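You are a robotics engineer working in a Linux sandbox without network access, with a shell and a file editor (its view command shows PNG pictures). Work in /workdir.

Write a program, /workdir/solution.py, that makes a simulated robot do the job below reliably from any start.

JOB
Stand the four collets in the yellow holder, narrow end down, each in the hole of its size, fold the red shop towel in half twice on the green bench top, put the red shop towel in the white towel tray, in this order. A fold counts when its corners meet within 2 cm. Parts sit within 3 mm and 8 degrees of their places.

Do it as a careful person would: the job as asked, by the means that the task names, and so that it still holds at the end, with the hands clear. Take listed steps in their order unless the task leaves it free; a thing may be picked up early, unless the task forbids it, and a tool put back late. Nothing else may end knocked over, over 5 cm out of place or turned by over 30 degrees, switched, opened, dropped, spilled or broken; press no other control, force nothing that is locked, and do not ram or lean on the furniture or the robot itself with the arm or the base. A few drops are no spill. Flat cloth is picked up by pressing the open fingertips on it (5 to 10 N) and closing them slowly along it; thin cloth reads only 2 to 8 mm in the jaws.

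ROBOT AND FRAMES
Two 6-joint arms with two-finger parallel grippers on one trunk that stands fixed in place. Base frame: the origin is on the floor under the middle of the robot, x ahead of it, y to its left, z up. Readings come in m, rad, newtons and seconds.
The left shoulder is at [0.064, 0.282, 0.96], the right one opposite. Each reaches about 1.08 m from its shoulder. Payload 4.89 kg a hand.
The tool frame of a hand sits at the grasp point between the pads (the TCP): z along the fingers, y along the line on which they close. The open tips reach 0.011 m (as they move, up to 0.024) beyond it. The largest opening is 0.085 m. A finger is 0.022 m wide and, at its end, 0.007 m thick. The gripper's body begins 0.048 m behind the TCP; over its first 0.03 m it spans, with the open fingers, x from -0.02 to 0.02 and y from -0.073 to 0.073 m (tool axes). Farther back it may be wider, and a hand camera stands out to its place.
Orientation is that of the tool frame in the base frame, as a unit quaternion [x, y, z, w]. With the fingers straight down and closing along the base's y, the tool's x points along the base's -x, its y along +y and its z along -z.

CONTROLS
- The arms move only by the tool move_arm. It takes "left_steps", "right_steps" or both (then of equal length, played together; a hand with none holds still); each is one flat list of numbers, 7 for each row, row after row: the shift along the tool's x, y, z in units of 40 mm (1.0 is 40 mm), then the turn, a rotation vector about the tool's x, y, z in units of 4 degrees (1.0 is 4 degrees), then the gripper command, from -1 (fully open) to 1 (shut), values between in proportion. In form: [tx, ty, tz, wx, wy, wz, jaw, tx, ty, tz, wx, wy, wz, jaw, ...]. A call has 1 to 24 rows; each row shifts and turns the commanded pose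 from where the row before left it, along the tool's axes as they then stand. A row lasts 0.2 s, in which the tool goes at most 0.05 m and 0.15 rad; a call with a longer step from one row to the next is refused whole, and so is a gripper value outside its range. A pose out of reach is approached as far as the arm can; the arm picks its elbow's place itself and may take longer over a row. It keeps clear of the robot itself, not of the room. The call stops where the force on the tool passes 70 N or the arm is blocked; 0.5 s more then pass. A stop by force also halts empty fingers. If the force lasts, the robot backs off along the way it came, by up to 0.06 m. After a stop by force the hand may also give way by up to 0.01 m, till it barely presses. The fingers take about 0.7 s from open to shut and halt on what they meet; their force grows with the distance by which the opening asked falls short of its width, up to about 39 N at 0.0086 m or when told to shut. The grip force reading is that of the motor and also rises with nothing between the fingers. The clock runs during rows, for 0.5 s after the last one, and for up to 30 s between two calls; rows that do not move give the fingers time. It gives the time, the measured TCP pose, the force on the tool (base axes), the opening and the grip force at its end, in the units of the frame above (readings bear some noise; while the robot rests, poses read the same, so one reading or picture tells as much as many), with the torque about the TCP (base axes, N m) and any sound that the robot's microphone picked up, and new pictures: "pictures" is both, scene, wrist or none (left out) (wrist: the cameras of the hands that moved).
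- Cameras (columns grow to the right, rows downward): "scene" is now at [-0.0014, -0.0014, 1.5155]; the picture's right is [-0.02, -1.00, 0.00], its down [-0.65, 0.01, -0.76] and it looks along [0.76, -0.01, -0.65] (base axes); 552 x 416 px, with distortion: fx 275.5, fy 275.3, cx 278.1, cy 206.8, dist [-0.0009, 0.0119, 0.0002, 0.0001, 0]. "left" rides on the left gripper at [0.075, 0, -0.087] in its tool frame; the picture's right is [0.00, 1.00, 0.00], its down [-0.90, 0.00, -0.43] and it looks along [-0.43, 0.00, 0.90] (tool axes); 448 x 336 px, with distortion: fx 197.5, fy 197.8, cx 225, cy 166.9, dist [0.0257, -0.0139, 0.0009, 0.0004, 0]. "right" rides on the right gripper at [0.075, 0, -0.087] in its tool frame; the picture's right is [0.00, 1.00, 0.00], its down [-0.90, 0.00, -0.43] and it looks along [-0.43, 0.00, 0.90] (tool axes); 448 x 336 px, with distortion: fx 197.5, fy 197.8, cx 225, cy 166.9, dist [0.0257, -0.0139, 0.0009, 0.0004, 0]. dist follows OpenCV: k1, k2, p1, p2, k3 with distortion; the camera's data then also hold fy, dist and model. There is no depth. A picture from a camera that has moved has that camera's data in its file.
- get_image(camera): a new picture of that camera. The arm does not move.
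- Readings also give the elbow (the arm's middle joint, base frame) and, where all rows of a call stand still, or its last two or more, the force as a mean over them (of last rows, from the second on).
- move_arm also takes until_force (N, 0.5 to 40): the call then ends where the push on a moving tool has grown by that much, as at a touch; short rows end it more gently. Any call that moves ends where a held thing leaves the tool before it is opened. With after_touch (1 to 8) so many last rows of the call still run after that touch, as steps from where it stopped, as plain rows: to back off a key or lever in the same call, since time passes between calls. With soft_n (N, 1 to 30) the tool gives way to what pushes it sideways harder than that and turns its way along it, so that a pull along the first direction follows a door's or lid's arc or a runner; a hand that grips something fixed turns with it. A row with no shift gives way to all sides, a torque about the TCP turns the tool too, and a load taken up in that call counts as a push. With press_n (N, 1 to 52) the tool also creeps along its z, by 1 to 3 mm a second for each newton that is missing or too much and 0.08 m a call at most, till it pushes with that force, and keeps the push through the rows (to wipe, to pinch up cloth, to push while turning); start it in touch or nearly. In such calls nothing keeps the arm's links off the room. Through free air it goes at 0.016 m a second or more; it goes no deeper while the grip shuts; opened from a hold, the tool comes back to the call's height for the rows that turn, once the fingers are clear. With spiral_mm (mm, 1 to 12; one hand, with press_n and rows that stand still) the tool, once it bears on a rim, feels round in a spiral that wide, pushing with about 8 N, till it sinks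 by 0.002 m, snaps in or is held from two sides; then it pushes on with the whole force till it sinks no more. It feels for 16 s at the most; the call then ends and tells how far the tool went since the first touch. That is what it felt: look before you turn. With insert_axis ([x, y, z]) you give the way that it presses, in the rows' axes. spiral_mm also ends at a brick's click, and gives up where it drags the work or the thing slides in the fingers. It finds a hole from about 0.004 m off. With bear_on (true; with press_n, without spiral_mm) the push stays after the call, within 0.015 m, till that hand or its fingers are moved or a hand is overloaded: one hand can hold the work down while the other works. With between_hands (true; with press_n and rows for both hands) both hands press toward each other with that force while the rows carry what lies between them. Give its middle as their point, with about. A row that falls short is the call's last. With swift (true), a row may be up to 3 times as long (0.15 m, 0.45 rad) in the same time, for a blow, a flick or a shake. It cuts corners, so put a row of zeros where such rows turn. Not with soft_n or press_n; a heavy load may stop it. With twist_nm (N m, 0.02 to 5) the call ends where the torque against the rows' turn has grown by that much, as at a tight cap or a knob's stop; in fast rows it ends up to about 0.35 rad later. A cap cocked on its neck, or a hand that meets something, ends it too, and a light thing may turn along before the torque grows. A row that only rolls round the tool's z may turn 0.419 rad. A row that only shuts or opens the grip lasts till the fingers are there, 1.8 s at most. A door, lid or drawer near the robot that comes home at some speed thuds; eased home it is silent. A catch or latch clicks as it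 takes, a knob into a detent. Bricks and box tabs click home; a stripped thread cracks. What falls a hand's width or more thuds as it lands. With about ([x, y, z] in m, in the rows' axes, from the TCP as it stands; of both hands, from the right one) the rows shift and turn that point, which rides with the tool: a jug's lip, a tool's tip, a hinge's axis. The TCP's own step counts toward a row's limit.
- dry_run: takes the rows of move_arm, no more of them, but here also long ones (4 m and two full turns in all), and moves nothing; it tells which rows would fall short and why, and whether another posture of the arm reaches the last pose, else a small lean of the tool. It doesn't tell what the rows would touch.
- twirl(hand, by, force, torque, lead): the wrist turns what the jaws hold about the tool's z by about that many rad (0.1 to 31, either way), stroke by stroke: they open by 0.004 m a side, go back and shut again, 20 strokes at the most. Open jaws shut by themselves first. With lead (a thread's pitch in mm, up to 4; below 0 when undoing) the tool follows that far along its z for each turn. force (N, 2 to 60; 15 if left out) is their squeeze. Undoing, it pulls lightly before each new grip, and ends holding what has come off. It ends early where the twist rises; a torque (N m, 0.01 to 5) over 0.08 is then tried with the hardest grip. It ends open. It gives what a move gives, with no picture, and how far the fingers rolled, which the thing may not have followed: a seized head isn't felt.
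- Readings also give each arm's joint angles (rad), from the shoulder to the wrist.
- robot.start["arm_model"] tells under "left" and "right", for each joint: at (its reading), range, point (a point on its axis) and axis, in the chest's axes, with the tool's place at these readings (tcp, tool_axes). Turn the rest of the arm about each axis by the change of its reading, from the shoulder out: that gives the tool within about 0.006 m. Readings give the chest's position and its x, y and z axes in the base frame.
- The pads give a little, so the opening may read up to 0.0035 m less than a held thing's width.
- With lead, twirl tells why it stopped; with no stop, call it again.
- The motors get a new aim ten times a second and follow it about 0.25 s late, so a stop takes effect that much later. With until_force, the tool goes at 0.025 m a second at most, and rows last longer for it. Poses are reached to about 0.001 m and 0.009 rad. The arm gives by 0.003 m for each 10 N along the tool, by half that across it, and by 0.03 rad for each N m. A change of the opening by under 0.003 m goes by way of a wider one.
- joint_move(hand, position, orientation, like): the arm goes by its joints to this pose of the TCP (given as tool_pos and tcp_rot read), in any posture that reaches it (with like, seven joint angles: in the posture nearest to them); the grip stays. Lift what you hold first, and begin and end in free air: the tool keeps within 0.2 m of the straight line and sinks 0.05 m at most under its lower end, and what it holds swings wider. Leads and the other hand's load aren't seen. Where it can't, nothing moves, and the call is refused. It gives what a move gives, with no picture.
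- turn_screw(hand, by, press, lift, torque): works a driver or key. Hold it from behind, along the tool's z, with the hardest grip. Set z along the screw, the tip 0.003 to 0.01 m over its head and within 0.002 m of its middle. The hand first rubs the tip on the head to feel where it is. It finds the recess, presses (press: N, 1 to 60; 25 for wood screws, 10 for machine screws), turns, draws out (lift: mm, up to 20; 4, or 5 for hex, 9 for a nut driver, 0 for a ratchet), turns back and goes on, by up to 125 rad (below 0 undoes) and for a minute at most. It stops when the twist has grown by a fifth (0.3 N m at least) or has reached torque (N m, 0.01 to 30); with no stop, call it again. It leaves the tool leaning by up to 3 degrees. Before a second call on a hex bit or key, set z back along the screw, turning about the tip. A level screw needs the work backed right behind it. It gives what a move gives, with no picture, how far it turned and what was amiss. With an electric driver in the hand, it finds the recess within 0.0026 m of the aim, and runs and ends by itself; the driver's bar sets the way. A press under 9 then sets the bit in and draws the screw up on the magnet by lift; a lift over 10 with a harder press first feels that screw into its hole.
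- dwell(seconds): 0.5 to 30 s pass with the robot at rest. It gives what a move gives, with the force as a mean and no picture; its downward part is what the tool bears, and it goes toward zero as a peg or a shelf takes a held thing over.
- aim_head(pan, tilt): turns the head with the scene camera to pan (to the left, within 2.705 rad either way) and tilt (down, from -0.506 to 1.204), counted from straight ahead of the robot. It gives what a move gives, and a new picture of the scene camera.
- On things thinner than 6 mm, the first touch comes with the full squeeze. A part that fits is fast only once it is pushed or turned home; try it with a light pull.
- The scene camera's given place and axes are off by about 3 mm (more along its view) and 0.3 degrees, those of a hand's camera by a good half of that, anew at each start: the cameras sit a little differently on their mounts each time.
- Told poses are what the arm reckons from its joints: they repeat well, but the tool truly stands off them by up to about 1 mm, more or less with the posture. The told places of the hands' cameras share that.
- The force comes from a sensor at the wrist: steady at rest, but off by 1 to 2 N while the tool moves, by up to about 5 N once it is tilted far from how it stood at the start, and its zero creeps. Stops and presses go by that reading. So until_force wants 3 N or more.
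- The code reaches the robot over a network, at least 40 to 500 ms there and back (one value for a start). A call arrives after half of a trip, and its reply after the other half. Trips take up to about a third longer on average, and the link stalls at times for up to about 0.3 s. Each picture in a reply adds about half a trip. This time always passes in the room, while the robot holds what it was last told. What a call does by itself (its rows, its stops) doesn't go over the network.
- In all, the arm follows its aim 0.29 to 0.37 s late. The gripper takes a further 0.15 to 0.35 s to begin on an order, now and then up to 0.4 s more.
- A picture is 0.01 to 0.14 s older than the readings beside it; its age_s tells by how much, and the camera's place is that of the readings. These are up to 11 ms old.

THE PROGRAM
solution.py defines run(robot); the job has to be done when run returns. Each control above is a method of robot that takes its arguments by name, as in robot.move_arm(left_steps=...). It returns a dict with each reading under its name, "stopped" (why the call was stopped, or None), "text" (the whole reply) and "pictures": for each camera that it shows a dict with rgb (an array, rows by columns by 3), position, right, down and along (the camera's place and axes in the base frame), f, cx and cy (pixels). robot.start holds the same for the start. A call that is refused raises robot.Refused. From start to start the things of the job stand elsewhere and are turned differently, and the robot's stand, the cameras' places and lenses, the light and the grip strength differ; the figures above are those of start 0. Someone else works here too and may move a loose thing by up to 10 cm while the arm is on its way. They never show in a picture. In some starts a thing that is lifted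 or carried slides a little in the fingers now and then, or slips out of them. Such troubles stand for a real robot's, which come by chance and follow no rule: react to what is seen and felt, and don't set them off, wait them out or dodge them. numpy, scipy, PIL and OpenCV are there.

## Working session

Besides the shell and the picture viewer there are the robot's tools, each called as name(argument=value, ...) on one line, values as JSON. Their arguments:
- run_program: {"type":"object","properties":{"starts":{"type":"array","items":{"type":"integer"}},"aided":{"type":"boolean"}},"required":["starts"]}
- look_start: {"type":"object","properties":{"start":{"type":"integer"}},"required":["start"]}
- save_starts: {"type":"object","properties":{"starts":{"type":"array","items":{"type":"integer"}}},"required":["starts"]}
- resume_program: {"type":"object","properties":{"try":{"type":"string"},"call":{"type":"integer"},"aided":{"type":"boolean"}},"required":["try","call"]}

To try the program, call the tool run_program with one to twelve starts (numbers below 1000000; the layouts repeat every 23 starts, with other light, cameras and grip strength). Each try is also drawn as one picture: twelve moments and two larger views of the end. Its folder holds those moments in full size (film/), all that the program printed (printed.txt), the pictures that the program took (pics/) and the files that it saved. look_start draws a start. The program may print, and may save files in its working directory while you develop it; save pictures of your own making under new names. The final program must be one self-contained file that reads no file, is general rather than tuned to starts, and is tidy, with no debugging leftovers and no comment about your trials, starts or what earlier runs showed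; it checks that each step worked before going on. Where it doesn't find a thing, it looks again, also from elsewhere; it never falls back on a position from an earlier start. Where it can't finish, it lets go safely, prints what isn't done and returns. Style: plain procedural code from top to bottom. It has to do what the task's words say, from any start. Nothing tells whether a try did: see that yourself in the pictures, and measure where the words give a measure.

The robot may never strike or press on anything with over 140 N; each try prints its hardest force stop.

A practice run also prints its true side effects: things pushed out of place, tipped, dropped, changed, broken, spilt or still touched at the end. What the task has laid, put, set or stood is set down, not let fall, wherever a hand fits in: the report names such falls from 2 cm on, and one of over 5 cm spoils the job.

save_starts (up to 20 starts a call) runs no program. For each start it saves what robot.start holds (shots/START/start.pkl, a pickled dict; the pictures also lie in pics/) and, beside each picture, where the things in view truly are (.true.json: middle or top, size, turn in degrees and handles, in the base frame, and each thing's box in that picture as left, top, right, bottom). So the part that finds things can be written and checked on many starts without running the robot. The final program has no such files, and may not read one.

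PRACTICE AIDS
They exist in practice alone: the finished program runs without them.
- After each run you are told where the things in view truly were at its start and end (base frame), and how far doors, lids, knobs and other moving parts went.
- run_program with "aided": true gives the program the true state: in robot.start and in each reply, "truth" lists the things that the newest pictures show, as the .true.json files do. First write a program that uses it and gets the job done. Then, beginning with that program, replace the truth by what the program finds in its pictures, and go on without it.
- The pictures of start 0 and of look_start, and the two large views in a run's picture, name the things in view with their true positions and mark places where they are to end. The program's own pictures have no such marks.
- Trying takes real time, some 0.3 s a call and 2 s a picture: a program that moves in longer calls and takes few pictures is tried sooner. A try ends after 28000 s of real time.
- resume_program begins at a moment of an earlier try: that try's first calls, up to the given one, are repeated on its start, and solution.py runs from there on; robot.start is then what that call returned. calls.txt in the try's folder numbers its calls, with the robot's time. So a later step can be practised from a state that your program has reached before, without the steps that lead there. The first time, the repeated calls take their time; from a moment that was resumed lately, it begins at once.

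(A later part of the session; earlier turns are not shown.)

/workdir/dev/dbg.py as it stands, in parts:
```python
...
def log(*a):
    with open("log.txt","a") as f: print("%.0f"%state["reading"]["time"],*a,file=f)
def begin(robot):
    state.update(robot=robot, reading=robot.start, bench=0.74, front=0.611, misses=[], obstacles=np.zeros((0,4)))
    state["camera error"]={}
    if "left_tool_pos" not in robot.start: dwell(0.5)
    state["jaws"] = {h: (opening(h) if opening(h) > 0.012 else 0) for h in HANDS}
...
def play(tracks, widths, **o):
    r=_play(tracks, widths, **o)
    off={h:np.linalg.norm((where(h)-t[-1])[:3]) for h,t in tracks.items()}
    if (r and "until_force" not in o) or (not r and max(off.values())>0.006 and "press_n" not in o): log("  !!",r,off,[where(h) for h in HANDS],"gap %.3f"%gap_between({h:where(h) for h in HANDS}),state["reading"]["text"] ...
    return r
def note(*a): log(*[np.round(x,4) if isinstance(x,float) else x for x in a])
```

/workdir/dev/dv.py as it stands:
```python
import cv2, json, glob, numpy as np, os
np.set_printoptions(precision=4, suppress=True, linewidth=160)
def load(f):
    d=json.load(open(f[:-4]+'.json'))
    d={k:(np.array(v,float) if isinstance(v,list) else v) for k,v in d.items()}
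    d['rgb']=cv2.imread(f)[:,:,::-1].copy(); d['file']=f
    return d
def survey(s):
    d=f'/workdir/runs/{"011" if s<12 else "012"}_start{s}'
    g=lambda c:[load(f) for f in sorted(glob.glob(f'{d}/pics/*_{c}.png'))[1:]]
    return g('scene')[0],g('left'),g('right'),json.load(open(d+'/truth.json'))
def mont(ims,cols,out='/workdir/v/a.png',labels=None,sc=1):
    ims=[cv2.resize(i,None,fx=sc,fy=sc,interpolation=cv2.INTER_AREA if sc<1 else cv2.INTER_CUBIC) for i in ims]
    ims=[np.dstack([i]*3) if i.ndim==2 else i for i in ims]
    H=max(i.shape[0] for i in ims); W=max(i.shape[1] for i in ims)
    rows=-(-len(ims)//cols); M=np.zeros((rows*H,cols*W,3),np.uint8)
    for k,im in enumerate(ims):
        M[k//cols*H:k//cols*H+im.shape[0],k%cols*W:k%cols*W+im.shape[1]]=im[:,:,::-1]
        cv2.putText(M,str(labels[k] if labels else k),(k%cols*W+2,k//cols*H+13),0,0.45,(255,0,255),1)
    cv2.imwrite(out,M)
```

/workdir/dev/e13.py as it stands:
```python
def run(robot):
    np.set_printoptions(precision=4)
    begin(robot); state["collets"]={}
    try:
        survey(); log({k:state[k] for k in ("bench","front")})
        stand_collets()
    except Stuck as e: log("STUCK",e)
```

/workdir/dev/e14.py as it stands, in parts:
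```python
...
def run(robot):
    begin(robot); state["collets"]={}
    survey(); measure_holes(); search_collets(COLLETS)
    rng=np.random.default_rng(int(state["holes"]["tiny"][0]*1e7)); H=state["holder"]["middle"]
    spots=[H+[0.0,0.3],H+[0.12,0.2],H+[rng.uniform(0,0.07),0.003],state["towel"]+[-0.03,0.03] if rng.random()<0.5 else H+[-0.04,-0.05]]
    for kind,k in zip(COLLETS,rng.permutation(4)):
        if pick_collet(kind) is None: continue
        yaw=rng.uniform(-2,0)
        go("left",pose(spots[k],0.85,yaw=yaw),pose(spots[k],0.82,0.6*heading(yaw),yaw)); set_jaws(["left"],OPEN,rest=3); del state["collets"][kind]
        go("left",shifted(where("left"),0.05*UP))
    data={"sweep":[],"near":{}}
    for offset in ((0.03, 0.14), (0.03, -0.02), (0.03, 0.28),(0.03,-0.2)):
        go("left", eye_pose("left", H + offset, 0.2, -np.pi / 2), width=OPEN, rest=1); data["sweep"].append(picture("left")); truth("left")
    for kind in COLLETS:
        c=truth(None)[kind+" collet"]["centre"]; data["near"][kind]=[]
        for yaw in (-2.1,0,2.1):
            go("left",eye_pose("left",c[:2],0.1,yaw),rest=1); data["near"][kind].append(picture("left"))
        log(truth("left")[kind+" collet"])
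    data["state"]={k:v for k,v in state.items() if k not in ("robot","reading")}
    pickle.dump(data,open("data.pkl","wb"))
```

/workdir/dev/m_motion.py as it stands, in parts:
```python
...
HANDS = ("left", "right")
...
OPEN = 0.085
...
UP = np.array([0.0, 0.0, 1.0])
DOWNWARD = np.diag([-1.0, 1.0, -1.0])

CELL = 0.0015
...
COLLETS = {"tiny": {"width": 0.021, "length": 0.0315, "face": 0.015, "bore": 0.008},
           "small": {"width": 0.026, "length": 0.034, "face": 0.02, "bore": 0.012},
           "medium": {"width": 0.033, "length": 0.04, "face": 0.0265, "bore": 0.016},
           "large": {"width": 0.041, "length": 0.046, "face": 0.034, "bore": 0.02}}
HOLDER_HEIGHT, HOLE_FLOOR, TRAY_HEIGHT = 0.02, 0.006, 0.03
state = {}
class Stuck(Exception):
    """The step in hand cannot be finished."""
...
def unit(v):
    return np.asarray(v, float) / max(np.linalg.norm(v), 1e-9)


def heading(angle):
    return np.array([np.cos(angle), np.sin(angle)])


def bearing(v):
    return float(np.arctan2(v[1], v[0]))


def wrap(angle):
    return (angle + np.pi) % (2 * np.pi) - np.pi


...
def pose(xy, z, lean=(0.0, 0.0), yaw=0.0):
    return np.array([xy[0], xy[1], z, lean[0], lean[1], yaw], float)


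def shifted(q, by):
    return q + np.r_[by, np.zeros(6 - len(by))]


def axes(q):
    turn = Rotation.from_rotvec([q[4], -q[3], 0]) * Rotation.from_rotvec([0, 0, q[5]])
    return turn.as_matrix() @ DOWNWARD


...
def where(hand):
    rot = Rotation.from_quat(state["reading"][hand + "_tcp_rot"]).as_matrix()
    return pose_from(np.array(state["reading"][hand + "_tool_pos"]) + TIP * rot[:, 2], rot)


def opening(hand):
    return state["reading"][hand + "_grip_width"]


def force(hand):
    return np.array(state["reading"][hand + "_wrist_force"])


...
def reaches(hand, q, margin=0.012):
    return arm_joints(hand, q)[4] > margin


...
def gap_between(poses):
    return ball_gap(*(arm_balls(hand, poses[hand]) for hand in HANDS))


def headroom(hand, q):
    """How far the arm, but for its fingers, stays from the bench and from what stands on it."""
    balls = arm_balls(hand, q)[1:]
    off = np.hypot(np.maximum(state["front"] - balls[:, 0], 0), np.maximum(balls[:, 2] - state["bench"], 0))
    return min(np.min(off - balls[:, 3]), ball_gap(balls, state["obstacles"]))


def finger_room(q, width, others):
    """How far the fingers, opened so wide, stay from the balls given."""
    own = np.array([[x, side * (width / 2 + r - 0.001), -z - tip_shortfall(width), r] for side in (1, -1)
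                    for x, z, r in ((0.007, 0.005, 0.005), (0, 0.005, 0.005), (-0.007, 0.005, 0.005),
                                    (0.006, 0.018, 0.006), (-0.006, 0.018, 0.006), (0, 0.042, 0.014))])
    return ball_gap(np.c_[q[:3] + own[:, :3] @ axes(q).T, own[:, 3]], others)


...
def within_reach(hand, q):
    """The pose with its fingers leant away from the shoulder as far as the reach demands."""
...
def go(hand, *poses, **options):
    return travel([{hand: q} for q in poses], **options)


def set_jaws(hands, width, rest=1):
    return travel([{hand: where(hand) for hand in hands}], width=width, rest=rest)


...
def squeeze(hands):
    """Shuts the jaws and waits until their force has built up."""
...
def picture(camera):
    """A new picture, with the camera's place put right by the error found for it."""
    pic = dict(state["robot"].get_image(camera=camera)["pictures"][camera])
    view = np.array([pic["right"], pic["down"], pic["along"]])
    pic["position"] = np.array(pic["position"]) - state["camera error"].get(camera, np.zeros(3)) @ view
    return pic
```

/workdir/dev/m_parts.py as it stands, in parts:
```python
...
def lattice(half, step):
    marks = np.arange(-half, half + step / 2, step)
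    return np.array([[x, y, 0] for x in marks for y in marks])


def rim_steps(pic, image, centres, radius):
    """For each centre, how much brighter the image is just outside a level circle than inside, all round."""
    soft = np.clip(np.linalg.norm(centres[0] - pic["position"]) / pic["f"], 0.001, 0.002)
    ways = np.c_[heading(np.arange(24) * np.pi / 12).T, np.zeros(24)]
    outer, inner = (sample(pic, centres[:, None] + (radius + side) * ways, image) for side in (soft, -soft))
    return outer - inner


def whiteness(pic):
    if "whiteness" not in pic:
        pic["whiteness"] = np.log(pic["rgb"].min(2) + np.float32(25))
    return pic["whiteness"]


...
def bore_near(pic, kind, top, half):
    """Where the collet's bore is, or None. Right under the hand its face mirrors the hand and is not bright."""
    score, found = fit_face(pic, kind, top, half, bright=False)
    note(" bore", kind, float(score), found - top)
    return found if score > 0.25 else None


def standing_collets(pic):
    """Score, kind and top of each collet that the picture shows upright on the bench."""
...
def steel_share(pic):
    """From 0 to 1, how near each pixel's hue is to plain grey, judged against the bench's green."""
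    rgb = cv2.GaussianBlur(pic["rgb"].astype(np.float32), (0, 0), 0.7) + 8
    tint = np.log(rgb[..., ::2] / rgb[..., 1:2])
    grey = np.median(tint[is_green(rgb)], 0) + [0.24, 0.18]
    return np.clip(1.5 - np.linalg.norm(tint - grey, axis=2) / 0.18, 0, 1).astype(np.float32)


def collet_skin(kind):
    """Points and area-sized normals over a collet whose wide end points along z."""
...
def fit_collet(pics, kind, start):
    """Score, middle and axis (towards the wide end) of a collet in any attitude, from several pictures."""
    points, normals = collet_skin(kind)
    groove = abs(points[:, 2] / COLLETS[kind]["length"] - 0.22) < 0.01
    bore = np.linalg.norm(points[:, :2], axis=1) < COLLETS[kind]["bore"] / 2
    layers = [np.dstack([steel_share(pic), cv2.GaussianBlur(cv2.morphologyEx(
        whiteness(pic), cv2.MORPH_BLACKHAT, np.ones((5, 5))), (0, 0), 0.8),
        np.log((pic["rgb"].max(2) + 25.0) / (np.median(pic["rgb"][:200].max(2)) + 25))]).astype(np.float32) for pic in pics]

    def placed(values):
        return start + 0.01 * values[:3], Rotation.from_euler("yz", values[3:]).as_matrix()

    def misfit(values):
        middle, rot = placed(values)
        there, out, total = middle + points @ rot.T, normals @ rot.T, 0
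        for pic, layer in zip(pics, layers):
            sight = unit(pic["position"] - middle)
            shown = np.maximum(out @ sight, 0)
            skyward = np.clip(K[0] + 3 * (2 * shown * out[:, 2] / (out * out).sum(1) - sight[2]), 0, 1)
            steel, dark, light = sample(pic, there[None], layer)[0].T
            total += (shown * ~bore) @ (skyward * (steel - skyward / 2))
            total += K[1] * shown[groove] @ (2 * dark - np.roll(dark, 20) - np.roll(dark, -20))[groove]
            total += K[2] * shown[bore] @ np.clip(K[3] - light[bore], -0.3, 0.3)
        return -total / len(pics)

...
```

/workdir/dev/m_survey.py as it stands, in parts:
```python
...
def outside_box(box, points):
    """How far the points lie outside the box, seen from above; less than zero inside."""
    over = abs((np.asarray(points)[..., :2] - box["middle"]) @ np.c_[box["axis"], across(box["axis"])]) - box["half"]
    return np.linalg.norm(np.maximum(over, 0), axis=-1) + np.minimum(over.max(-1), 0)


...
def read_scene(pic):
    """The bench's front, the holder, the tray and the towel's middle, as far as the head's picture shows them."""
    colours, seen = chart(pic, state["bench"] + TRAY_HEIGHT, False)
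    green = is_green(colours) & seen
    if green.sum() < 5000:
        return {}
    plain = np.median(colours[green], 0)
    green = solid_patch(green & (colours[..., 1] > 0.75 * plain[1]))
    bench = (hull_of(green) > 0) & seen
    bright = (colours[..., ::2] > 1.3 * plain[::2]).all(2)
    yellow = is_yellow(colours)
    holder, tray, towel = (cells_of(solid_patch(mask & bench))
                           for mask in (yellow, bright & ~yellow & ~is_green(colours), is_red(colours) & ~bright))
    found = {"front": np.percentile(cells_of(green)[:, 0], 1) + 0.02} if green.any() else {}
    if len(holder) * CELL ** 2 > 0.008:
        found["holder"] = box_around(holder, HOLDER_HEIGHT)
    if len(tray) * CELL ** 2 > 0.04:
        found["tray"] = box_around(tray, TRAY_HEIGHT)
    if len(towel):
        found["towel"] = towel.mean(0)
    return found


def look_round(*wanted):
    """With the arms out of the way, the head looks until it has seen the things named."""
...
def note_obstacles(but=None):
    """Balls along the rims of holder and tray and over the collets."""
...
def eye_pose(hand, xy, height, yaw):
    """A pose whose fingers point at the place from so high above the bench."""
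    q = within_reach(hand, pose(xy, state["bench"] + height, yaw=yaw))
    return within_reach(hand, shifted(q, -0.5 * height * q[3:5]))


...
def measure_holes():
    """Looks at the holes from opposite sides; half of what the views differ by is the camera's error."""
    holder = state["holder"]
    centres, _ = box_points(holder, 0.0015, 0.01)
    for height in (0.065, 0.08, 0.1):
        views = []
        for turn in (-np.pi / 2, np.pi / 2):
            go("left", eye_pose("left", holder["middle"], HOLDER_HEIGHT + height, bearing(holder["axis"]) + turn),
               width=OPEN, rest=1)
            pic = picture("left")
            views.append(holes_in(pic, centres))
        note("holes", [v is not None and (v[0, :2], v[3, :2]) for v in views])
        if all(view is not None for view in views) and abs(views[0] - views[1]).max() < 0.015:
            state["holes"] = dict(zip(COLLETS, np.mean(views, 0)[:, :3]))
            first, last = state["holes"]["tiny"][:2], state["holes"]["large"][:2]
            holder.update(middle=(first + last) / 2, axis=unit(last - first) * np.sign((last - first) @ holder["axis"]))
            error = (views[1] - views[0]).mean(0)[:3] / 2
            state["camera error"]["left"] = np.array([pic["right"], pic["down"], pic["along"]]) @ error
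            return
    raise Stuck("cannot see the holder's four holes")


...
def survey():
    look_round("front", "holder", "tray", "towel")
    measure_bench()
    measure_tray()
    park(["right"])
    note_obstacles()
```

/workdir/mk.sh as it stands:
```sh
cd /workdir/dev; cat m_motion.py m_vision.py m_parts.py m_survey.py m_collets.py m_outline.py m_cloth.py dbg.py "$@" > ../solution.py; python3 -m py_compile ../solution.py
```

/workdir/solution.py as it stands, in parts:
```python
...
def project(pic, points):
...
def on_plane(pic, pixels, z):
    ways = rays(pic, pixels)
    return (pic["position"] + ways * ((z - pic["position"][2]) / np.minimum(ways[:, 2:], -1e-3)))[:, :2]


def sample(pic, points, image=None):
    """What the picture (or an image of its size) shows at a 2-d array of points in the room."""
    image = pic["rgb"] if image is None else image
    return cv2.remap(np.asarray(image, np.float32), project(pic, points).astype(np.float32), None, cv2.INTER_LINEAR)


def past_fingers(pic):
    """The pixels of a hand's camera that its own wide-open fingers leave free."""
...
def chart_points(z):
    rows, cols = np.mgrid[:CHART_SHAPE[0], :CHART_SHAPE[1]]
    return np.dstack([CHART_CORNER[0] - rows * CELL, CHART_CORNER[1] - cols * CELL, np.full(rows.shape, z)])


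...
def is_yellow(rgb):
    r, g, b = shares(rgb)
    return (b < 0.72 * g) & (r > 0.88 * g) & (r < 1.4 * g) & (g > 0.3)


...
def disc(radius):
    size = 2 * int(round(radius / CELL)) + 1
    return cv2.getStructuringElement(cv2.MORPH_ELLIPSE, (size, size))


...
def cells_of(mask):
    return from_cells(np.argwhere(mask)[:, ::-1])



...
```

View /workdir/v/a.png

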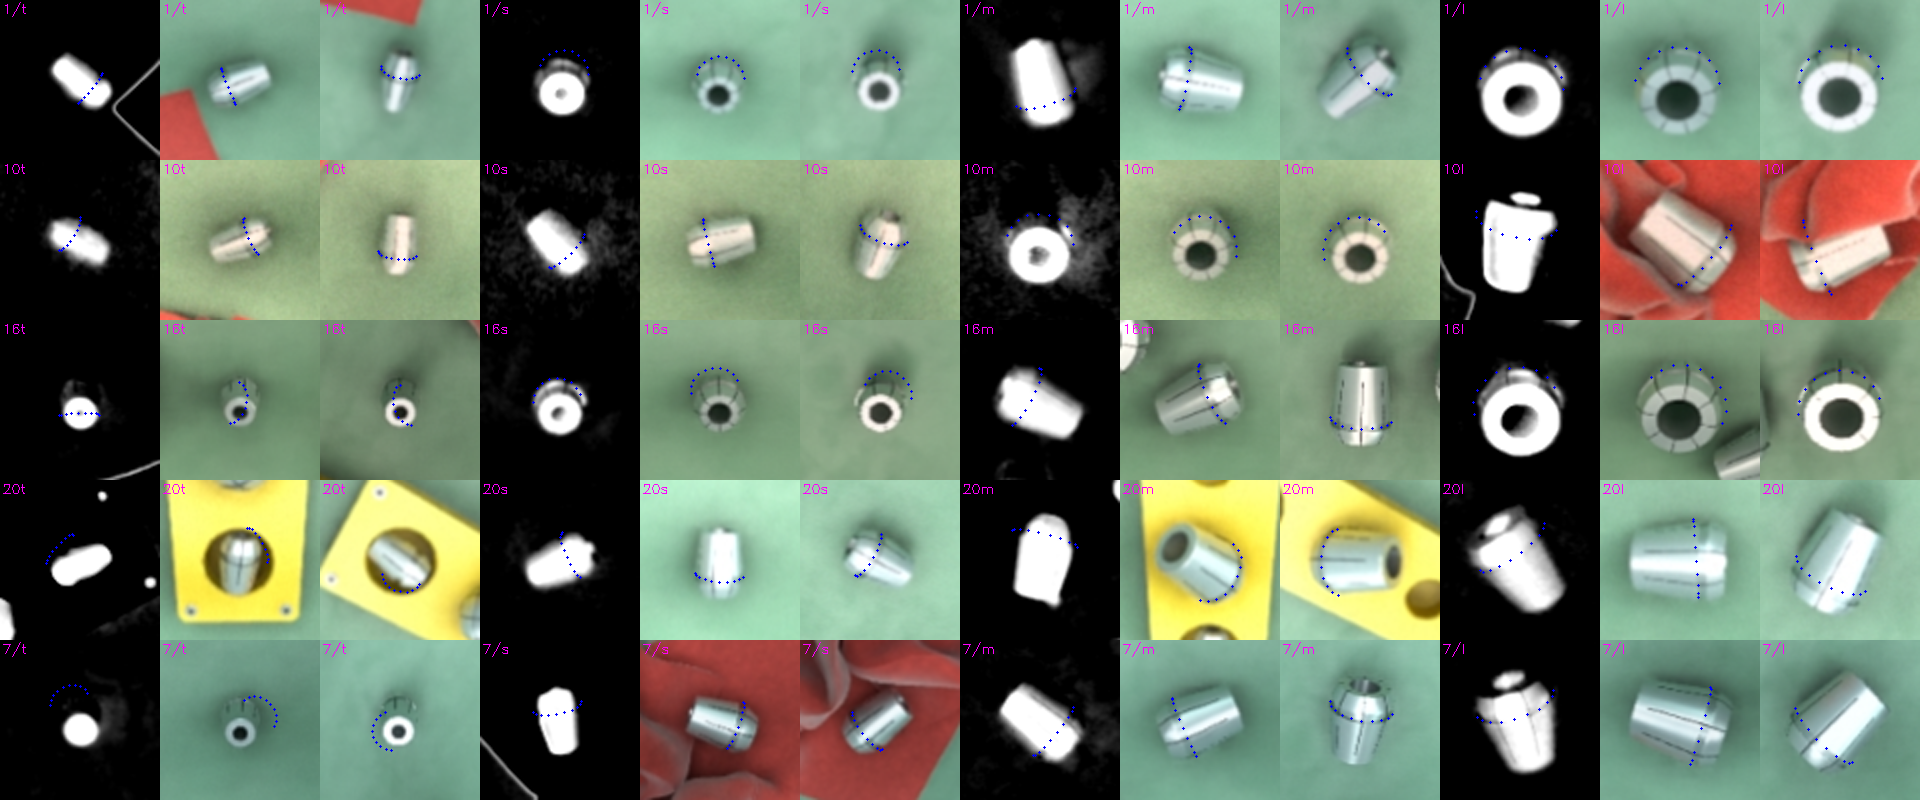

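```bash
cd /workdir; python3 dev/fitc.py 0.5,4,0,0; python3 dev/fitc.py 0.7,6,0,0
```

```text
1/ t 0.27 [0. 1. 2.] 82 82 -69 | 1/ s 0.13 [-2. -1.  8.] 0 121 17 | 1/ m 0.28 [ 0. -0.  3.] 82 85 -104 | 1/ l 0.14 [-6. -4.  6.] 0 30 20 | 
10 t 0.26 [ 0. -0.  2.] 82 84 116 | 10 s 0.27 [-1.  1.  3.] 82 81 -75 | 10 m 0.11 [-1.  5.  5.] 0 18 -96 | 10 l 0.28 [-2.  3.  3.] 86 88 49 | 
16 t 0.10 [-2.  1.  7.] 180 59 -1 | 16 s 0.15 [-2.  1.  4.] 0 115 4 | 16 m 0.30 [-1. -0.  4.] 82 84 119 | 16 l 0.15 [ 5. -4.  6.] 0 22 158 | 
20 t 0.33 [-6.  0.  1.] 82 111 171 | 20 s 0.29 [-0.  0.  2.] 82 85 -3 | 20 m 0.21 [2. 2. 0.] 121 113 45 | 20 l 0.27 [1. 2. 2.] 82 82 92 | 
7/ t 0.09 [-1.  1.  7.] 180 59 0 | 7/ s 0.31 [0. 1. 1.] 92 89 70 | 7/ m 0.29 [ 0. -1.  2.] 82 81 -68 | 7/ l 0.30 [1. 2. 1.] 82 82 76 | 
1/ t 0.29 [1. 0. 2.] 82 79 -70 | 1/ s 0.14 [-1. -1.  7.] 0 120 17 | 1/ m 0.30 [ 0. -0.  3.] 82 84 -104 | 1/ l 0.15 [-1. -1.  5.] 0 119 11 | 
10 t 0.28 [ 1. -0.  2.] 82 84 115 | 10 s 0.29 [-1.  1.  3.] 82 79 -76 | 10 m 0.12 [-2. -1.  6.] 0 120 2 | 10 l 0.30 [-1.  4.  3.] 86 85 48 | 
16 t 0.13 [-0.  1.  8.] 180 58 -121 | 16 s 0.17 [-2.  1.  4.] 0 117 4 | 16 m 0.33 [-1. -0.  4.] 82 83 119 | 16 l 0.16 [-1. -1.  4.] 0 116 -8 | 
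20 t 0.43 [-3.  4. -0.] 82 113 106 | 20 s 0.31 [-0.  0.  2.] 82 84 -3 | 20 m 0.22 [2. 1. 1.] 121 122 45 | 20 l 0.28 [1. 2. 3.] 82 82 92 | 
7/ t 0.10 [-1.  1.  7.] 180 57 2 | 7/ s 0.33 [0. 1. 1.] 92 87 70 | 7/ m 0.31 [ 1. -1.  2.] 82 79 -68 | 7/ l 0.33 [1. 2. 2.] 82 81 77 | 
```

```bash
cd /workdir; python3 - <<'E'
s=open('dev/m_parts.py').read()
s=s.replace("K[0]","0.5").replace("K[1]","4").replace("            total += K[2] * shown[bore] @ np.clip(K[3] - light[bore], -0.3, 0.3)\n","").replace("steel, dark, light =","steel, dark =")
a=s.index("    layers = ["); b=s.index("    def placed")
s=s[:a]+'''    lines = [cv2.morphologyEx(whiteness(pic), cv2.MORPH_BLACKHAT, np.ones((5, 5))) for pic in pics]
    layers = [np.dstack([steel_share(pic), cv2.GaussianBlur(dark, (0, 0), 0.8)]) for pic, dark in zip(pics, lines)]

'''+s[b:]
s=s.replace('''    note(" bore", kind, float(score), found - top)
    return found if score > 0.25 else None''','''    face = found + (COLLETS[kind]["bore"] + COLLETS[kind]["face"]) / 4 * ALL_ROUND
    yellow = is_yellow(sample(pic, face[None])).mean()
    note(" bore", kind, float(score), found - top, yellow)
    return found if score > 0.33 and yellow < 0.4 else None''')
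s=s.replace("    ways = np.c_[heading(np.arange(24) * np.pi / 12).T, np.zeros(24)]\n","").replace("(radius + side) * ways","(radius + side) * ALL_ROUND")
s+='''

def steel_spots(pic):
    """Places on the bench where the picture shows steel that is none of the known collets, the largest first."""
    points = chart_points(state["bench"] + 0.025)
    steel = sample(pic, points, steel_share(pic) * past_fingers(pic)) > 0.6
    steel &= state["top"] & (points[..., 0] > state["front"] + 0.02) & (outside_box(state["tray"], points) > 0.02)
    labels, count = ndimage.label(cv2.morphologyEx(ndimage.binary_fill_holes(steel).astype(np.uint8), cv2.MORPH_OPEN, disc(0.003)))
    areas = np.bincount(labels.ravel()) * CELL ** 2
    spots = [points[labels == k].mean(0) for k in np.argsort(-areas) if 0.0001 < areas[k] < 0.004]
    return [spot for spot in spots if all(
        np.linalg.norm(np.cross(middle + 0.4 * COLLETS[kind]["length"] * abs(axis[2]) * UP - spot, unit(spot - pic["position"])))
        > 0.5 * COLLETS[kind]["width"] for kind, (middle, axis) in state["collets"].items())]
'''
open('dev/m_parts.py','w').write(s)
s=open('dev/m_motion.py').read()
s=s.replace("DOWNWARD = ","ALL_ROUND = np.array([[np.cos(a), np.sin(a), 0] for a in np.arange(24) * np.pi / 12])\nDOWNWARD = ")
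open('dev/m_motion.py','w').write(s)
s=open('dev/m_survey.py').read()
s=s.replace('''1) + 0.02} if green''','''1) + 0.02, "top": bench, "bare": green} if green''').replace('look_round("front", "holder"','look_round("front", "top", "bare", "holder"')
open('dev/m_survey.py','w').write(s)
E
cat > dev/m_collets.py <<'E'


# ---------------------------------------------------------------- step 1: the collets
# A collet's place is its middle and its axis, which points to the wide end. A hold on it is the
# slant of the fingers against that axis, the point on the axis that they cross, and how far past it they reach.

def upright(kind, top):
    return top - COLLETS[kind]["length"] / 2 * UP, UP


def seat_top(kind):
    return np.r_[state["holes"][kind][:2], state["bench"] + HOLE_FLOOR + COLLETS[kind]["length"]]


def is_seated(pic, kind):
    top = bore_near(pic, kind, seat_top(kind), 0.005)
    return top is not None and np.linalg.norm(top - seat_top(kind)) < 0.003


def inspect_collet(kind, spot):
    """Looks at the spot from three sides; gives the place of the collet there, however it lies, or None."""
    pics = []
    for yaw in (-2.1, 0, 2.1):
        go("left", eye_pose("left", spot, 0.1, yaw), width=OPEN, rest=1)
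        pics.append(picture("left"))
    level = state["bench"] + COLLETS[kind]["length"]
    bores = [bore_near(pic, kind, np.r_[spot[:2], level], 0.025) for pic in pics]
    if all(bore is not None for bore in bores):
        tops = min((np.array([np.r_[on_plane(pic, project(pic, bore), z)[0], z] for pic, bore in zip(pics, bores)])
                    for z in level + np.arange(0, 0.03, 0.002)), key=lambda tops: tops.std(0).sum())
        if tops.std(0).sum() < 0.003:
            return upright(kind, tops.mean(0))
    score, middle, axis = fit_collet(pics, kind, spot - 0.005 * UP)
    note(" fit", kind, float(score), middle, axis)
    return (middle, axis) if score > 0.17 else None


def search_collets(kinds):
    """Sweeps the left hand's camera over the bench round the holder until the collets named are seen."""
    known = state["collets"]
    for offset in ((0.03, 0.14), (0.03, -0.02), (0.03, 0.28), (0.03, -0.16), (0.18, 0.1), (-0.1, 0.1), (0.18, 0.3), (0.15, -0.05)):
        go("left", eye_pose("left", state["holder"]["middle"] + offset, 0.2, -np.pi / 2), width=OPEN, rest=1)
        pic = picture("left")
        for _, kind, top in standing_collets(pic):
            if kind in kinds and kind not in known and outside_box(state["holder"], top) > -0.003:
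                known[kind] = upright(kind, top)
        for kind in set(kinds) & state["met"] - set(known):
            for spot in steel_spots(pic)[:2]:
                place = inspect_collet(kind, spot)
                if place is not None:
                    known[kind] = place
                    break
        state["met"] |= set(known)
        if all(kind in known for kind in kinds):
            return True
    state["met"] |= set(kinds)
    return False


def droop(axis, yaw):
    """The lean that fingers have at this yaw when they point along a collet towards its narrow end."""
    return bearing([axis[2], -axis[:2] @ heading(yaw)])


def holding(place, yaw, hold):
    (middle, axis), (slant, point, past) = place, hold
    q = pose(middle, middle[2], wrap(slant + droop(axis, yaw)) * heading(yaw), yaw)
    return shifted(q, point * axis + past * axes(q)[:, 2])


def grip_cost(q, width):
    lean = np.linalg.norm(q[3:5])
    if lean > 1.3 or not reaches("left", shifted(q, 0.07 * UP)) or not reaches("left", q) or headroom("left", q) < 0.003:
        return np.inf
    return 200 * max(0.012 - finger_room(q, width, state["obstacles"]), 0) + lean + lean ** 2 + 0.1 * abs(q[5])


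def ways_to_pick(kind):
    """Cost, yaw and hold of each way to take the collet as it lies, the best first."""
    (middle, axis), length = state["collets"][kind], COLLETS[kind]["length"]
    point = 0.25 * length * (axis[2] > -0.8)
    yaws = YAWS if abs(axis[2]) > 0.95 else [np.clip(bearing(way * axis), -2.75, 2.75) for way in (1, -1)]
    ways = []
    for yaw, lean in itertools.product(yaws, np.arange(-11, 9) * 0.1):
        if axis[2] > 0.95:
            room = 0.75 * length + HOLE_FLOOR - HOLDER_HEIGHT - 0.0025
        else:
            room = middle[2] + point * axis[2] - state["bench"] - 0.001
        past = min((room - 0.011 * abs(np.sin(lean))) / np.cos(lean), 0.013)
        hold = (lean - droop(axis, yaw), point, past)
        cost = grip_cost(holding((middle, axis), yaw, hold), COLLETS[kind]["width"] + 0.016)
        if past > 0.002 and cost < np.inf:
            ways.append((cost, yaw, hold))
    return sorted(ways)


def best_way_to_set(kind, place, hold):
    poses = [holding(place, yaw, hold) for yaw in YAWS]
    return min(((grip_cost(q, COLLETS[kind]["width"] + 0.008), q) for q in poses), key=lambda way: way[0])


def holds_collet(kind):
    return 0.7 < opening("left") / COLLETS[kind]["width"] < 1.12


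def release_collet(kind):
    set_jaws(["left"], COLLETS[kind]["width"] + 0.008, rest=2)
    q = where("left")
    back = shifted(q, -0.025 * axes(q)[:, 2] + 0.005 * UP)
    go("left", back, step=0.015)
    go("left", pose(back, max(back[2] + 0.04, state["bench"] + 0.09), back[3:5], back[5]), width=OPEN, rest=1)


def pick_collet(kind, yaw, hold):
    """Grips the collet, a standing one after two close looks; tells whether it is held."""
    (middle, axis), collet = state["collets"][kind], COLLETS[kind]
    stands = abs(axis[2]) > 0.95
    q = holding((middle, axis), yaw, hold)
    go("left", shifted(q, 0.075 * UP), width=OPEN, rest=1)
    if stands:
        top = bore_near(picture("left"), kind, middle + collet["length"] / 2 * UP, 0.012)
        if top is None:
            return False
        q = holding((upright(kind, top)[0], axis), yaw, hold)
    go("left", shifted(q, 0.032 * UP), step=0.015, width=collet["width"] + 0.016, rest=1)
    if not stands or bore_near(picture("left"), kind, top, 0.003) is not None:
        go("left", q, step=0.005, until_force=5)
        if where("left")[2] - q[2] < hold[2] + 0.002:
            set_jaws(["left"], collet["width"] + 0.002)
            squeeze(["left"])
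            note(" grip", opening("left"), state["reading"]["left_grip_force"], force("left"))
            if holds_collet(kind):
                return True
    release_collet(kind)
    return False


def carry_collet(kind, q, above):
    """Takes the held collet low and round the others to so far above the pose; tells whether it is still held."""
    here = where("left")
    lift = HOLDER_HEIGHT + 0.008
    others = np.array([[*middle[:2], 0.55 * COLLETS[other]["length"]] for other, (middle, _) in state["collets"].items()
                       if other != kind] + [[*hole[:2], 0] for other, hole in state["holes"].items() if other != kind])
    routes = []
    for via in (here[:2] + q[:2]) / 2 + lattice(0.2, 0.02)[:, :2]:
        path = np.vstack([np.linspace(here[:2], via, 30), np.linspace(via, q[:2], 30)])
        gaps = np.linalg.norm(path[:, None] - others[:, :2], axis=2) - others[:, 2] - COLLETS[kind]["width"] / 2
        tight = (gaps.min(0) < np.minimum(0.012, gaps[[0, -1]].min(0) - 0.001)).any() or via[0] < state["front"] + 0.04
        routes.append((np.linalg.norm(np.diff(path, axis=0), axis=1).sum() + tight, tight, tuple(via)))
    _, tight, via = min(routes)
    if tight or np.linalg.norm(q[3:5]) > 0.7:
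        lift += 0.032
    level = max(here[2] + lift, q[2] + above)
    middle = pose(via, level, ((here + q) / 2)[3:5], (here[5] + q[5]) / 2)
    go("left", shifted(here, (level - here[2]) * UP), within_reach("left", middle), shifted(q, (level - q[2]) * UP),
       shifted(q, above * UP), step=0.015, rest=1)
    return holds_collet(kind) and np.linalg.norm(where("left")[:2] - q[:2]) < 0.003


def seat_collet(kind):
    """Takes the upright collet and lowers it into its hole; gives its new place where that is known."""
    ways = ways_to_pick(kind)
    if not ways:
        raise Stuck(f"cannot reach the {kind} collet")
    _, yaw, hold = ways[0]
    note("pick", kind, state["collets"][kind][0], ways[0])
    if not pick_collet(kind, yaw, hold):
        return None
    if opening("left") < 0.91 * COLLETS[kind]["width"]:
        release_collet(kind)
        return state["collets"][kind][0], -UP
    seat = upright(kind, seat_top(kind))
    _, q = best_way_to_set(kind, seat, hold)
    arrived = carry_collet(kind, q, HOLDER_HEIGHT - HOLE_FLOOR + 0.008)
    if arrived:
        go("left", shifted(q, -0.006 * UP), step=0.003, until_force=5)
        note(" down", where("left") - q, force("left"), opening("left"))
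        if where("left")[2] > q[2] + 0.008 and holds_collet(kind):
            go("left", where("left"), rest=2, press_n=8, spiral_mm=6, insert_axis=(axes(q).T @ -UP).tolist())
            note(" spiral", where("left") - q, force("left"))
    release_collet(kind)
    return seat if arrived and is_seated(picture("left"), kind) else None


def right_collet(kind):
    """Stands a fallen collet up on a bare part of the bench; one that is upside down is first laid on its side."""
    spots = cells_of(cv2.erode(state["bare"].astype(np.uint8), disc(0.07)))[::40]
    room = np.linalg.norm(spots[:, None] - state["obstacles"][:, :2], axis=2).min(1)
    spot = spots[np.argmin(np.linalg.norm(spots - state["holder"]["middle"] - [0, 0.2], axis=1) - 3 * np.minimum(room, 0.12))]
    skin, _ = collet_skin(kind)
    plans = []
    for (cost, yaw, hold), tilt, turn in itertools.product(ways_to_pick(kind)[:200], (0, 1.45, -1.45, 2.1, -2.1), YAWS[::2]):
        rot = Rotation.from_euler("yz", [tilt, turn]).as_matrix()
        place = (np.r_[spot, state["bench"] - (skin @ rot[2]).min()], rot[:, 2])
        q = holding(place, turn, hold)
        plans.append((cost + grip_cost(q, COLLETS[kind]["width"] + 0.008) + 4 * min(abs(tilt), 1.5), yaw, hold, tuple(q)))
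    cost, yaw, hold, q = min(plans, default=[np.inf] * 4)
    note("right", kind, state["collets"][kind], cost, yaw, hold, np.array(q))
    if cost == np.inf:
        raise Stuck(f"cannot get hold of the fallen {kind} collet")
    if pick_collet(kind, yaw, hold):
        if carry_collet(kind, np.array(q), 0.02):
            go("left", shifted(np.array(q), -0.008 * UP), step=0.003, until_force=4)
        release_collet(kind)


def stand_collets():
    known = state["collets"]
    measure_holes()
    search_collets(COLLETS)
    waiting = list(COLLETS)
    for _ in range(24):
        kind = waiting[0]
        if kind not in known and not search_collets([kind]):
            raise Stuck(f"cannot find the {kind} collet")
        note_obstacles(but=kind)
        place = seat_collet(kind) if known[kind][1][2] > 0.95 else right_collet(kind)
        del known[kind]
        if place is not None:
            known[kind] = place
            if place[1][2] > 0:
                waiting.remove(kind)
        if not waiting:
            go("left", eye_pose("left", state["holder"]["middle"], 0.12, -np.pi / 2), rest=1)
            pic = picture("left")
            waiting = [kind for kind in COLLETS if not is_seated(pic, kind)]
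            for kind in waiting:
                del known[kind]
        if not waiting:
            return
    raise Stuck("the collets do not stay in their holes")
E
sed -i 's/^ALL_ROUND/YAWS = np.radians(np.arange(-150, 151, 15))\nALL_ROUND/' dev/m_motion.py; sed -i 's/state\["camera error"\]={}/state["camera error"]={}; state["met"]=set(); state["collets"]={}/' dev/dbg.py
python3 - <<'E'
s=open('/workdir/dev/dbg.py').read()
s=s.replace('''log("  !!",r,off,[where(h) for h in HANDS],"gap %.3f"%gap_between({h:where(h) for h in HANDS}),state["reading"]["text"][:200].replace("\\n"," "))''','''log("  !!",r and r[:75],[round(v,3) for v in off.values()],[where(h) for h in tracks],"gap %.3f"%gap_between({h:where(h) for h in HANDS}))''')
s=s.replace("def note(*a): log(*[np.round(x,4) if isinstance(x,float) else x for x in a])","import re\ndef note(*a): log(re.sub(r'(\\.\\d{4})\\d+',r'\\1',' '.join(map(str,a))))")
open('/workdir/dev/dbg.py','w').write(s)
E
sh mk.sh e13.py; cat > /tmp/a.py <<'E'
import sys,time,pickle; sys.path.insert(0,'/workdir/dev')
from dv import *
exec(open('/workdir/solution.py').read())
def pick_collet(*a): return False
def note(*a): print('   ',a[1],round(a[3],2),'yaw',round(a[4],2),np.round(a[5],3),a[6].round(2))
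for f in sorted(glob.glob('/workdir/runs/030*/data.pkl')):
    D=pickle.load(open(f,'rb')); state.update(D['state']); T=state['T']
    sc=load(sorted(glob.glob(f[:-8]+'pics/*scene.png'))[1]); r=read_scene(sc); state.update(top=r['top'],bare=r['bare']); state['collets']={}
    print(f[13:-9],[[min((round(np.linalg.norm(s[:2]-T[k+' collet']['centre'][:2])*1000),k[0]) for k in COLLETS) for s in steel_spots(p)] for p in D['sweep']])
    for k,ps in D['near'].items():
        t=T[k+' collet']; c=np.array(t['centre'])
        state['collets'][k]=(c,UP) if t['tilt']==0 else (c,-UP) if t['tilt']==180 else fit_collet(ps,k,c)[1:]
    for k in COLLETS:
        if state['collets'][k][1][2]<0.9:
            note_obstacles(k); t0=time.time()
            try: right_collet(k)
            except Stuck as e: print(e)
            if time.time()-t0>1: print(time.time()-t0)
E
python3 /tmp/a.py | tr -d "',"
```

```text
/030_start1 [[(10 l) (1 m) (16 t) (2 s)] [(9 t) (10 l)] [(18 l) (1 m) (5 s)] [(3 t) (391 t) (386 t)]]
    tiny 2.67 yaw -1.21 [0.932 0.008 0.007] [0.68 0.47 0.76 0.93 0.   0.  ]
    medium 2.74 yaw -1.82 [0.772 0.01  0.013] [0.77 0.52 0.76 0.77 0.   0.  ]
/030_start10 [[(8 l) (5 s) (18 t) (6 m)] [(4 l) (11 t) (114 l) (113 l)] [(4 m) (8 s)] [(2 l) (5 t) (329 l)]]
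    tiny 2.74 yaw 2.01 [0.764 0.008 0.005] [0.8  0.37 0.76 0.76 0.   0.  ]
    small 2.9 yaw 1.82 [-1.017  0.008  0.011] [ 0.79  0.36  0.76 -0.51 -0.88  1.05]
    large 3.09 yaw -2.28 [-1.004  0.012  0.013] [ 0.79  0.36  0.77 -0.5  -0.87  1.05]
/030_start16 [[(5 l) (4 m) (7 t)] [(4 t)] [(13 l) (4 m) (2 s)] [(1 t)]]
    tiny 7.58 yaw 0.0 [-2.642  0.     0.01 ] [ 0.75  0.38  0.75 -0.54  0.    0.  ]
2.6625940799713135
    medium 3.47 yaw -1.06 [-0.76   0.01   0.013] [ 0.75  0.38  0.76 -0.76  0.    0.  ]
/030_start20 [[(0 l) (8 m) (4 t)] [(2 m) (2 t)] [(16 m) (0 l) (2 s) (7 t)] []]
    tiny 8.87 yaw -0.33 [-2.102  0.008  0.01 ] [ 0.79  0.43  0.74 -0.    0.    0.  ]
    small 3.09 yaw 2.75 [-0.986  0.008  0.009] [ 0.79  0.44  0.76 -0.49 -0.85  1.05]
    medium 6.94 yaw -2.36 [-1.278  0.01   0.013] [ 0.79  0.44  0.77 -0.    1.28 -1.57]
    large 2.62 yaw 1.6 [0.733 0.012 0.013] [0.8  0.43 0.77 0.73 0.   0.  ]
/030_start7 [[(7 l) (1 m) (2 t)] [(9 s)] [(0 m) (4 t)] [(3 l) (5 s)]]
    tiny 7.58 yaw 0.0 [-2.642  0.     0.011] [ 0.75  0.41  0.75 -0.54  0.    0.  ]
2.6727097034454346
    small 2.87 yaw 1.22 [0.75  0.008 0.007] [0.76 0.41 0.76 0.75 0.   0.  ]
    medium 2.52 yaw -1.18 [0.707 0.01  0.013] [0.77 0.44 0.76 0.71 0.   0.  ]
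    large 2.59 yaw 1.32 [0.733 0.012 0.013] [0.76 0.41 0.77 0.73 0.   0.  ]
```

```bash
cd /workdir; python3 - <<'E'
s=open('dev/e14.py').read()
s=s[:s.index('    data={"sweep"')]
s=s.replace('''        if pick_collet(kind) is None: continue''','''        note_obstacles(kind)
        if not pick_collet(kind,*ways_to_pick(kind)[0][1:]): continue
        go("left",shifted(where("left"),0.07*UP))''').replace("H+[rng.uniform(0,0.07),0.003]","H+[rng.uniform(-0.05,0.03),0.003]").replace("0.6*heading","0.7*heading")
s+='''    log("-----")
    try: stand_collets()
    except Stuck as e: log("STUCK",e)
'''
open('dev/e15.py','w').write(s)
s=open('dev/m_parts.py').read()
s=s.replace('''> 0.02)
    labels, count''','''> 0.02)
    steel &= outside_box(state["holder"], points) < 0.36
    labels, _''')
open('dev/m_parts.py','w').write(s)
s=open('dev/m_survey.py').read()
s=s.replace('''    holder = state["holder"]
    centres''','''    holder = state["holder"]
    if "holes" in state: return  # DEBUG
    centres''')
open('dev/m_survey.py','w').write(s)
E
sh mk.sh e15.py
```

```text
(no output)
```

run_program(starts=[0,4,8,7,16], aided=true)

```text
start 0: the program ran to its end; ended at 508 s after 252 calls; force stops 0; side effects: none; picture: runs/031_start0/film.png
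truly, at the start (base frame, m): large collet middle [0.672, 0.079, 0.763], turned 126.0 degrees; medium collet middle [0.766, 0.313, 0.76], turned 34.0 degrees; small collet middle [0.831, 0.218, 0.757], turned -157.0 degrees; tiny collet middle [0.978, 0.296, 0.756], turned 134.0 degrees; red shop towel middle [0.849, -0.184, 0.755], its own corners [[0.825, -0.226, 0.741], [0.932, -0.284, 0.773], [0.964, -0.197, 0.741], [0.773, -0.032, 0.741]], 32% lying open; green bench top top [0.97, -0.15, 0.74], turned -90.0 degrees
truly, at the end (base frame, m): large collet middle [0.875, 0.15, 0.769], turned 76.0 degrees; medium collet middle [0.819, 0.151, 0.766], turned 16.0 degrees; small collet middle [0.768, 0.151, 0.763], turned 100.0 degrees; tiny collet middle [0.723, 0.15, 0.762], turned -26.0 degrees; red shop towel middle [0.849, -0.184, 0.755], its own corners [[0.825, -0.226, 0.741], [0.932, -0.284, 0.773], [0.964, -0.197, 0.741], [0.773, -0.032, 0.741]], 32% lying open; green bench top top [0.97, -0.15, 0.74], turned -90.0 degrees; white towel tray top [0.87, -0.479, 0.744], turned -59.0 degrees

start 4: the program ran to its end; ended at 642 s after 300 calls; force stops 0; side effects: none; picture: runs/031_start4/film.png
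truly, at the start (base frame, m): large collet middle [0.953, 0.338, 0.763], turned 123.0 degrees; medium collet middle [0.664, 0.223, 0.76], turned 87.0 degrees; small collet middle [0.686, 0.345, 0.757], turned -26.0 degrees; tiny collet middle [0.783, 0.457, 0.756], turned -26.0 degrees; red shop towel middle [0.886, 0.016, 0.758], its own corners [[0.871, -0.033, 0.741], [1.0, -0.047, 0.776], [0.964, 0.003, 0.741], [0.779, 0.109, 0.741]], 29% lying open; green bench top top [0.97, -0.05, 0.74], turned -90.0 degrees; white towel tray top [0.869, -0.45, 0.744], turned -85.0 degrees
truly, at the end (base frame, m): medium collet middle [0.818, 0.13, 0.761], turned 36.0 degrees; small collet middle [0.802, 0.384, 0.752], turned -24.0 degrees; tiny collet middle [0.74, 0.437, 0.75], turned 170.0 degrees; red shop towel middle [0.89, 0.033, 0.753], its own corners [[0.871, -0.033, 0.741], [1.018, -0.039, 0.741], [0.994, 0.036, 0.741], [0.793, 0.143, 0.741]], 36% lying open; green bench top top [0.97, -0.05, 0.74], turned -90.0 degrees; white towel tray top [0.869, -0.45, 0.744], turned -85.0 degrees

start 8: the program ran to its end; ended at 376 s after 165 calls; force stops 0; side effects: none; picture: runs/031_start8/film.png
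truly, at the start (base frame, m): large collet middle [0.677, 0.367, 0.763], turned 39.0 degrees; medium collet middle [0.729, 0.215, 0.76], turned 24.0 degrees; small collet middle [0.808, 0.223, 0.757], turned 10.0 degrees; tiny collet middle [0.957, 0.249, 0.756], turned -8.0 degrees; red shop towel middle [0.945, -0.097, 0.758], its own corners [[0.952, -0.149, 0.741], [1.063, -0.152, 0.776], [0.997, -0.083, 0.741], [0.791, -0.042, 0.741]], 27% lying open; white towel tray top [0.787, -0.479, 0.744], turned -90.0 degrees
truly, at the end (base frame, m): large collet middle [0.875, 0.151, 0.769], turned -19.0 degrees; medium collet middle [0.82, 0.15, 0.766], turned -45.0 degrees; small collet middle [0.768, 0.15, 0.763], turned 38.0 degrees; tiny collet middle [0.723, 0.15, 0.762], turned 105.0 degrees; red shop towel middle [0.945, -0.096, 0.757], its own corners [[0.952, -0.149, 0.741], [1.064, -0.152, 0.776], [0.991, -0.074, 0.741], [0.791, -0.04, 0.741]], 28% lying open; green bench top top [0.97, -0.15, 0.74], turned -90.0 degrees; white towel tray top [0.787, -0.479, 0.744], turned -90.0 degrees; white towel tray middle [0.787, -0.479, 0.755], turned -90.0 degrees

start 7: the program ran to its end; ended at 517 s after 245 calls; force stops 0; side effects: none; picture: runs/031_start7/film.png
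truly, at the start (base frame, m): large collet middle [0.839, 0.341, 0.763], turned -156.0 degrees; medium collet middle [0.758, 0.455, 0.76], turned 174.0 degrees; small collet middle [0.936, 0.439, 0.757], turned -10.0 degrees; tiny collet middle [0.648, 0.172, 0.756], turned -96.0 degrees; red shop towel middle [0.866, -0.076, 0.758], its own corners [[0.829, -0.118, 0.741], [0.923, -0.192, 0.776], [0.961, -0.076, 0.741], [0.785, 0.058, 0.741]], 29% lying open; green bench top top [0.97, -0.05, 0.74], turned -90.0 degrees; white towel tray top [0.909, -0.429, 0.744], turned -109.0 degrees
truly, at the end (base frame, m): large collet middle [0.875, 0.251, 0.769], turned 120.0 degrees; medium collet middle [0.82, 0.25, 0.766], turned 173.0 degrees; small collet middle [0.767, 0.25, 0.763], turned -158.0 degrees; tiny collet middle [0.722, 0.251, 0.762], turned 150.0 degrees; red shop towel middle [0.866, -0.076, 0.758], its own corners [[0.829, -0.118, 0.741], [0.923, -0.192, 0.776], [0.961, -0.076, 0.741], [0.785, 0.058, 0.741]], 29% lying open; green bench top top [0.97, -0.05, 0.74], turned -90.0 degrees; white towel tray top [0.909, -0.429, 0.744], turned -109.0 degrees

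start 16: the program ran to its end; ended at 605 s after 298 calls; force stops 0; side effects: none; picture: runs/031_start16/film.png
truly, at the start (base frame, m): large collet middle [0.874, 0.371, 0.763], turned 82.0 degrees; medium collet middle [0.708, 0.319, 0.76], turned 106.0 degrees; small collet middle [0.753, 0.432, 0.757], turned 132.0 degrees; tiny collet middle [0.846, 0.155, 0.756], turned -38.0 degrees; red shop towel middle [0.901, -0.074, 0.758], its own corners [[0.9, -0.118, 0.741], [1.02, -0.142, 0.775], [0.942, -0.122, 0.782], [0.754, 0.026, 0.741]], 26% lying open; green bench top top [0.97, -0.1, 0.74], turned -90.0 degrees; white towel tray top [0.89, -0.356, 0.744], turned -87.0 degrees
truly, at the end (base frame, m): medium collet middle [0.815, -0.108, 0.755], turned 1.0 degrees; small collet middle [0.768, 0.199, 0.763], turned -167.0 degrees; tiny collet middle [0.722, 0.199, 0.762], turned -67.0 degrees; red shop towel middle [0.9, -0.073, 0.757], its own corners [[0.9, -0.118, 0.741], [1.02, -0.143, 0.776], [0.943, -0.117, 0.781], [0.753, 0.027, 0.741]], 26% lying open; green bench top top [0.97, -0.1, 0.74], turned -90.0 degrees; white towel tray top [0.89, -0.356, 0.744], turned -87.0 degrees
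```

```bash
cd /workdir; for d in runs/031*; do echo $d; sed -n '/-----/,$p' $d/log.txt | grep "wait\|!!\|spiral\|STUCK\|right\|pick\| fit" | awk '{ if ($2=="fit") printf "fit %.2f, ",$4; else if ($2=="!!"||$2=="STUCK") printf "\n%s\n",substr($0,1,170); else printf "%s %s %s, ",$1,$2,$3}'; echo; done
```

```text
runs/031_start0
fit 0.28, fit 0.01, fit 0.05, fit 0.11, fit 0.26, fit -0.06, fit 0.23, 233 right tiny, 274 pick tiny, 297 pick small, 304 pick small, 327 right medium, 362 pick medium, 
377   !! stopped in row 16 (left hand): the held thing left the tool; the commanded  [np.float64(0.034)] [array([ 0.817,  0.184,  0.787, -0.002, -0.001,  0.854])] gap 0.6
387 pick medium, 
400   !! stopped in row 10 (left hand): the held thing left the tool; the commanded  [np.float64(0.041)] [array([ 0.822,  0.192,  0.786, -0.004,  0.001,  0.624])] gap 0.6
410 pick medium, 
423   !! stopped in row 8 (left hand): the held thing left the tool; the commanded p [np.float64(0.049)] [array([ 0.822,  0.2  ,  0.786, -0.001,  0.004,  0.39 ])] gap 0.6
432 pick medium, 454 right large, 481 pick large, 
runs/031_start16
fit 0.02, fit 0.10, fit 0.30, fit 0.25, fit 0.17, fit 0.16, 251 right tiny, 288 pick tiny, 311 pick small, 326 right small, 
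341   !! stopped in row 11 (left hand): the held thing left the tool; the commanded  [np.float64(0.052)] [array([ 0.842,  0.404,  0.777, -0.164,  0.   , -0.004])] gap 0.8
349 pick small, 366 right small, fit 0.28, 405 right small, 441 pick small, 
457   !! stopped in row 18 (left hand): the held thing left the tool; the commanded  [np.float64(0.003)] [array([0.768, 0.203, 0.785, 0.004, 0.   , 0.004])] gap 0.680
fit 0.30, 477 right small, 508 pick small, 523 pick small, fit 0.15, fit 0.16, 
605 STUCK cannot find the medium collet

runs/031_start4
fit 0.16, fit 0.10, fit 0.35, fit 0.18, fit 0.20, 212 right tiny, fit 0.33, 250 right tiny, fit 0.33, 297 right tiny, fit 0.35, 342 right tiny, fit 0.35, 378 right tiny, fit 0.34, 412 right tiny, fit 0.34, 448 right tiny, fit 0.34, 483 right tiny, fit 0.34, 519 right tiny, fit 0.11, fit 0.10, fit 0.10, fit 0.11, fit 0.11, 
642 STUCK cannot find the tiny collet

runs/031_start7
fit 0.03, fit -0.01, 199 pick tiny, 226 pick tiny, 245 right tiny, fit 0.27, 289 right tiny, 322 pick tiny, 348 pick small, 375 pick medium, 397 pick large, 414 right large, fit 0.27, 456 right large, 488 pick large, 
runs/031_start8
fit 0.31, fit 0.14, fit 0.24, 173 right tiny, 
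200   !! None [np.float64(0.008)] [array([ 0.816,  0.359,  0.773,  0.704, -0.002, -0.006])] gap 0.826
210 pick tiny, 238 pick small, 246 pick small, 269 right medium, 302 pick medium, 328 pick large, 366 spiral [, 
```

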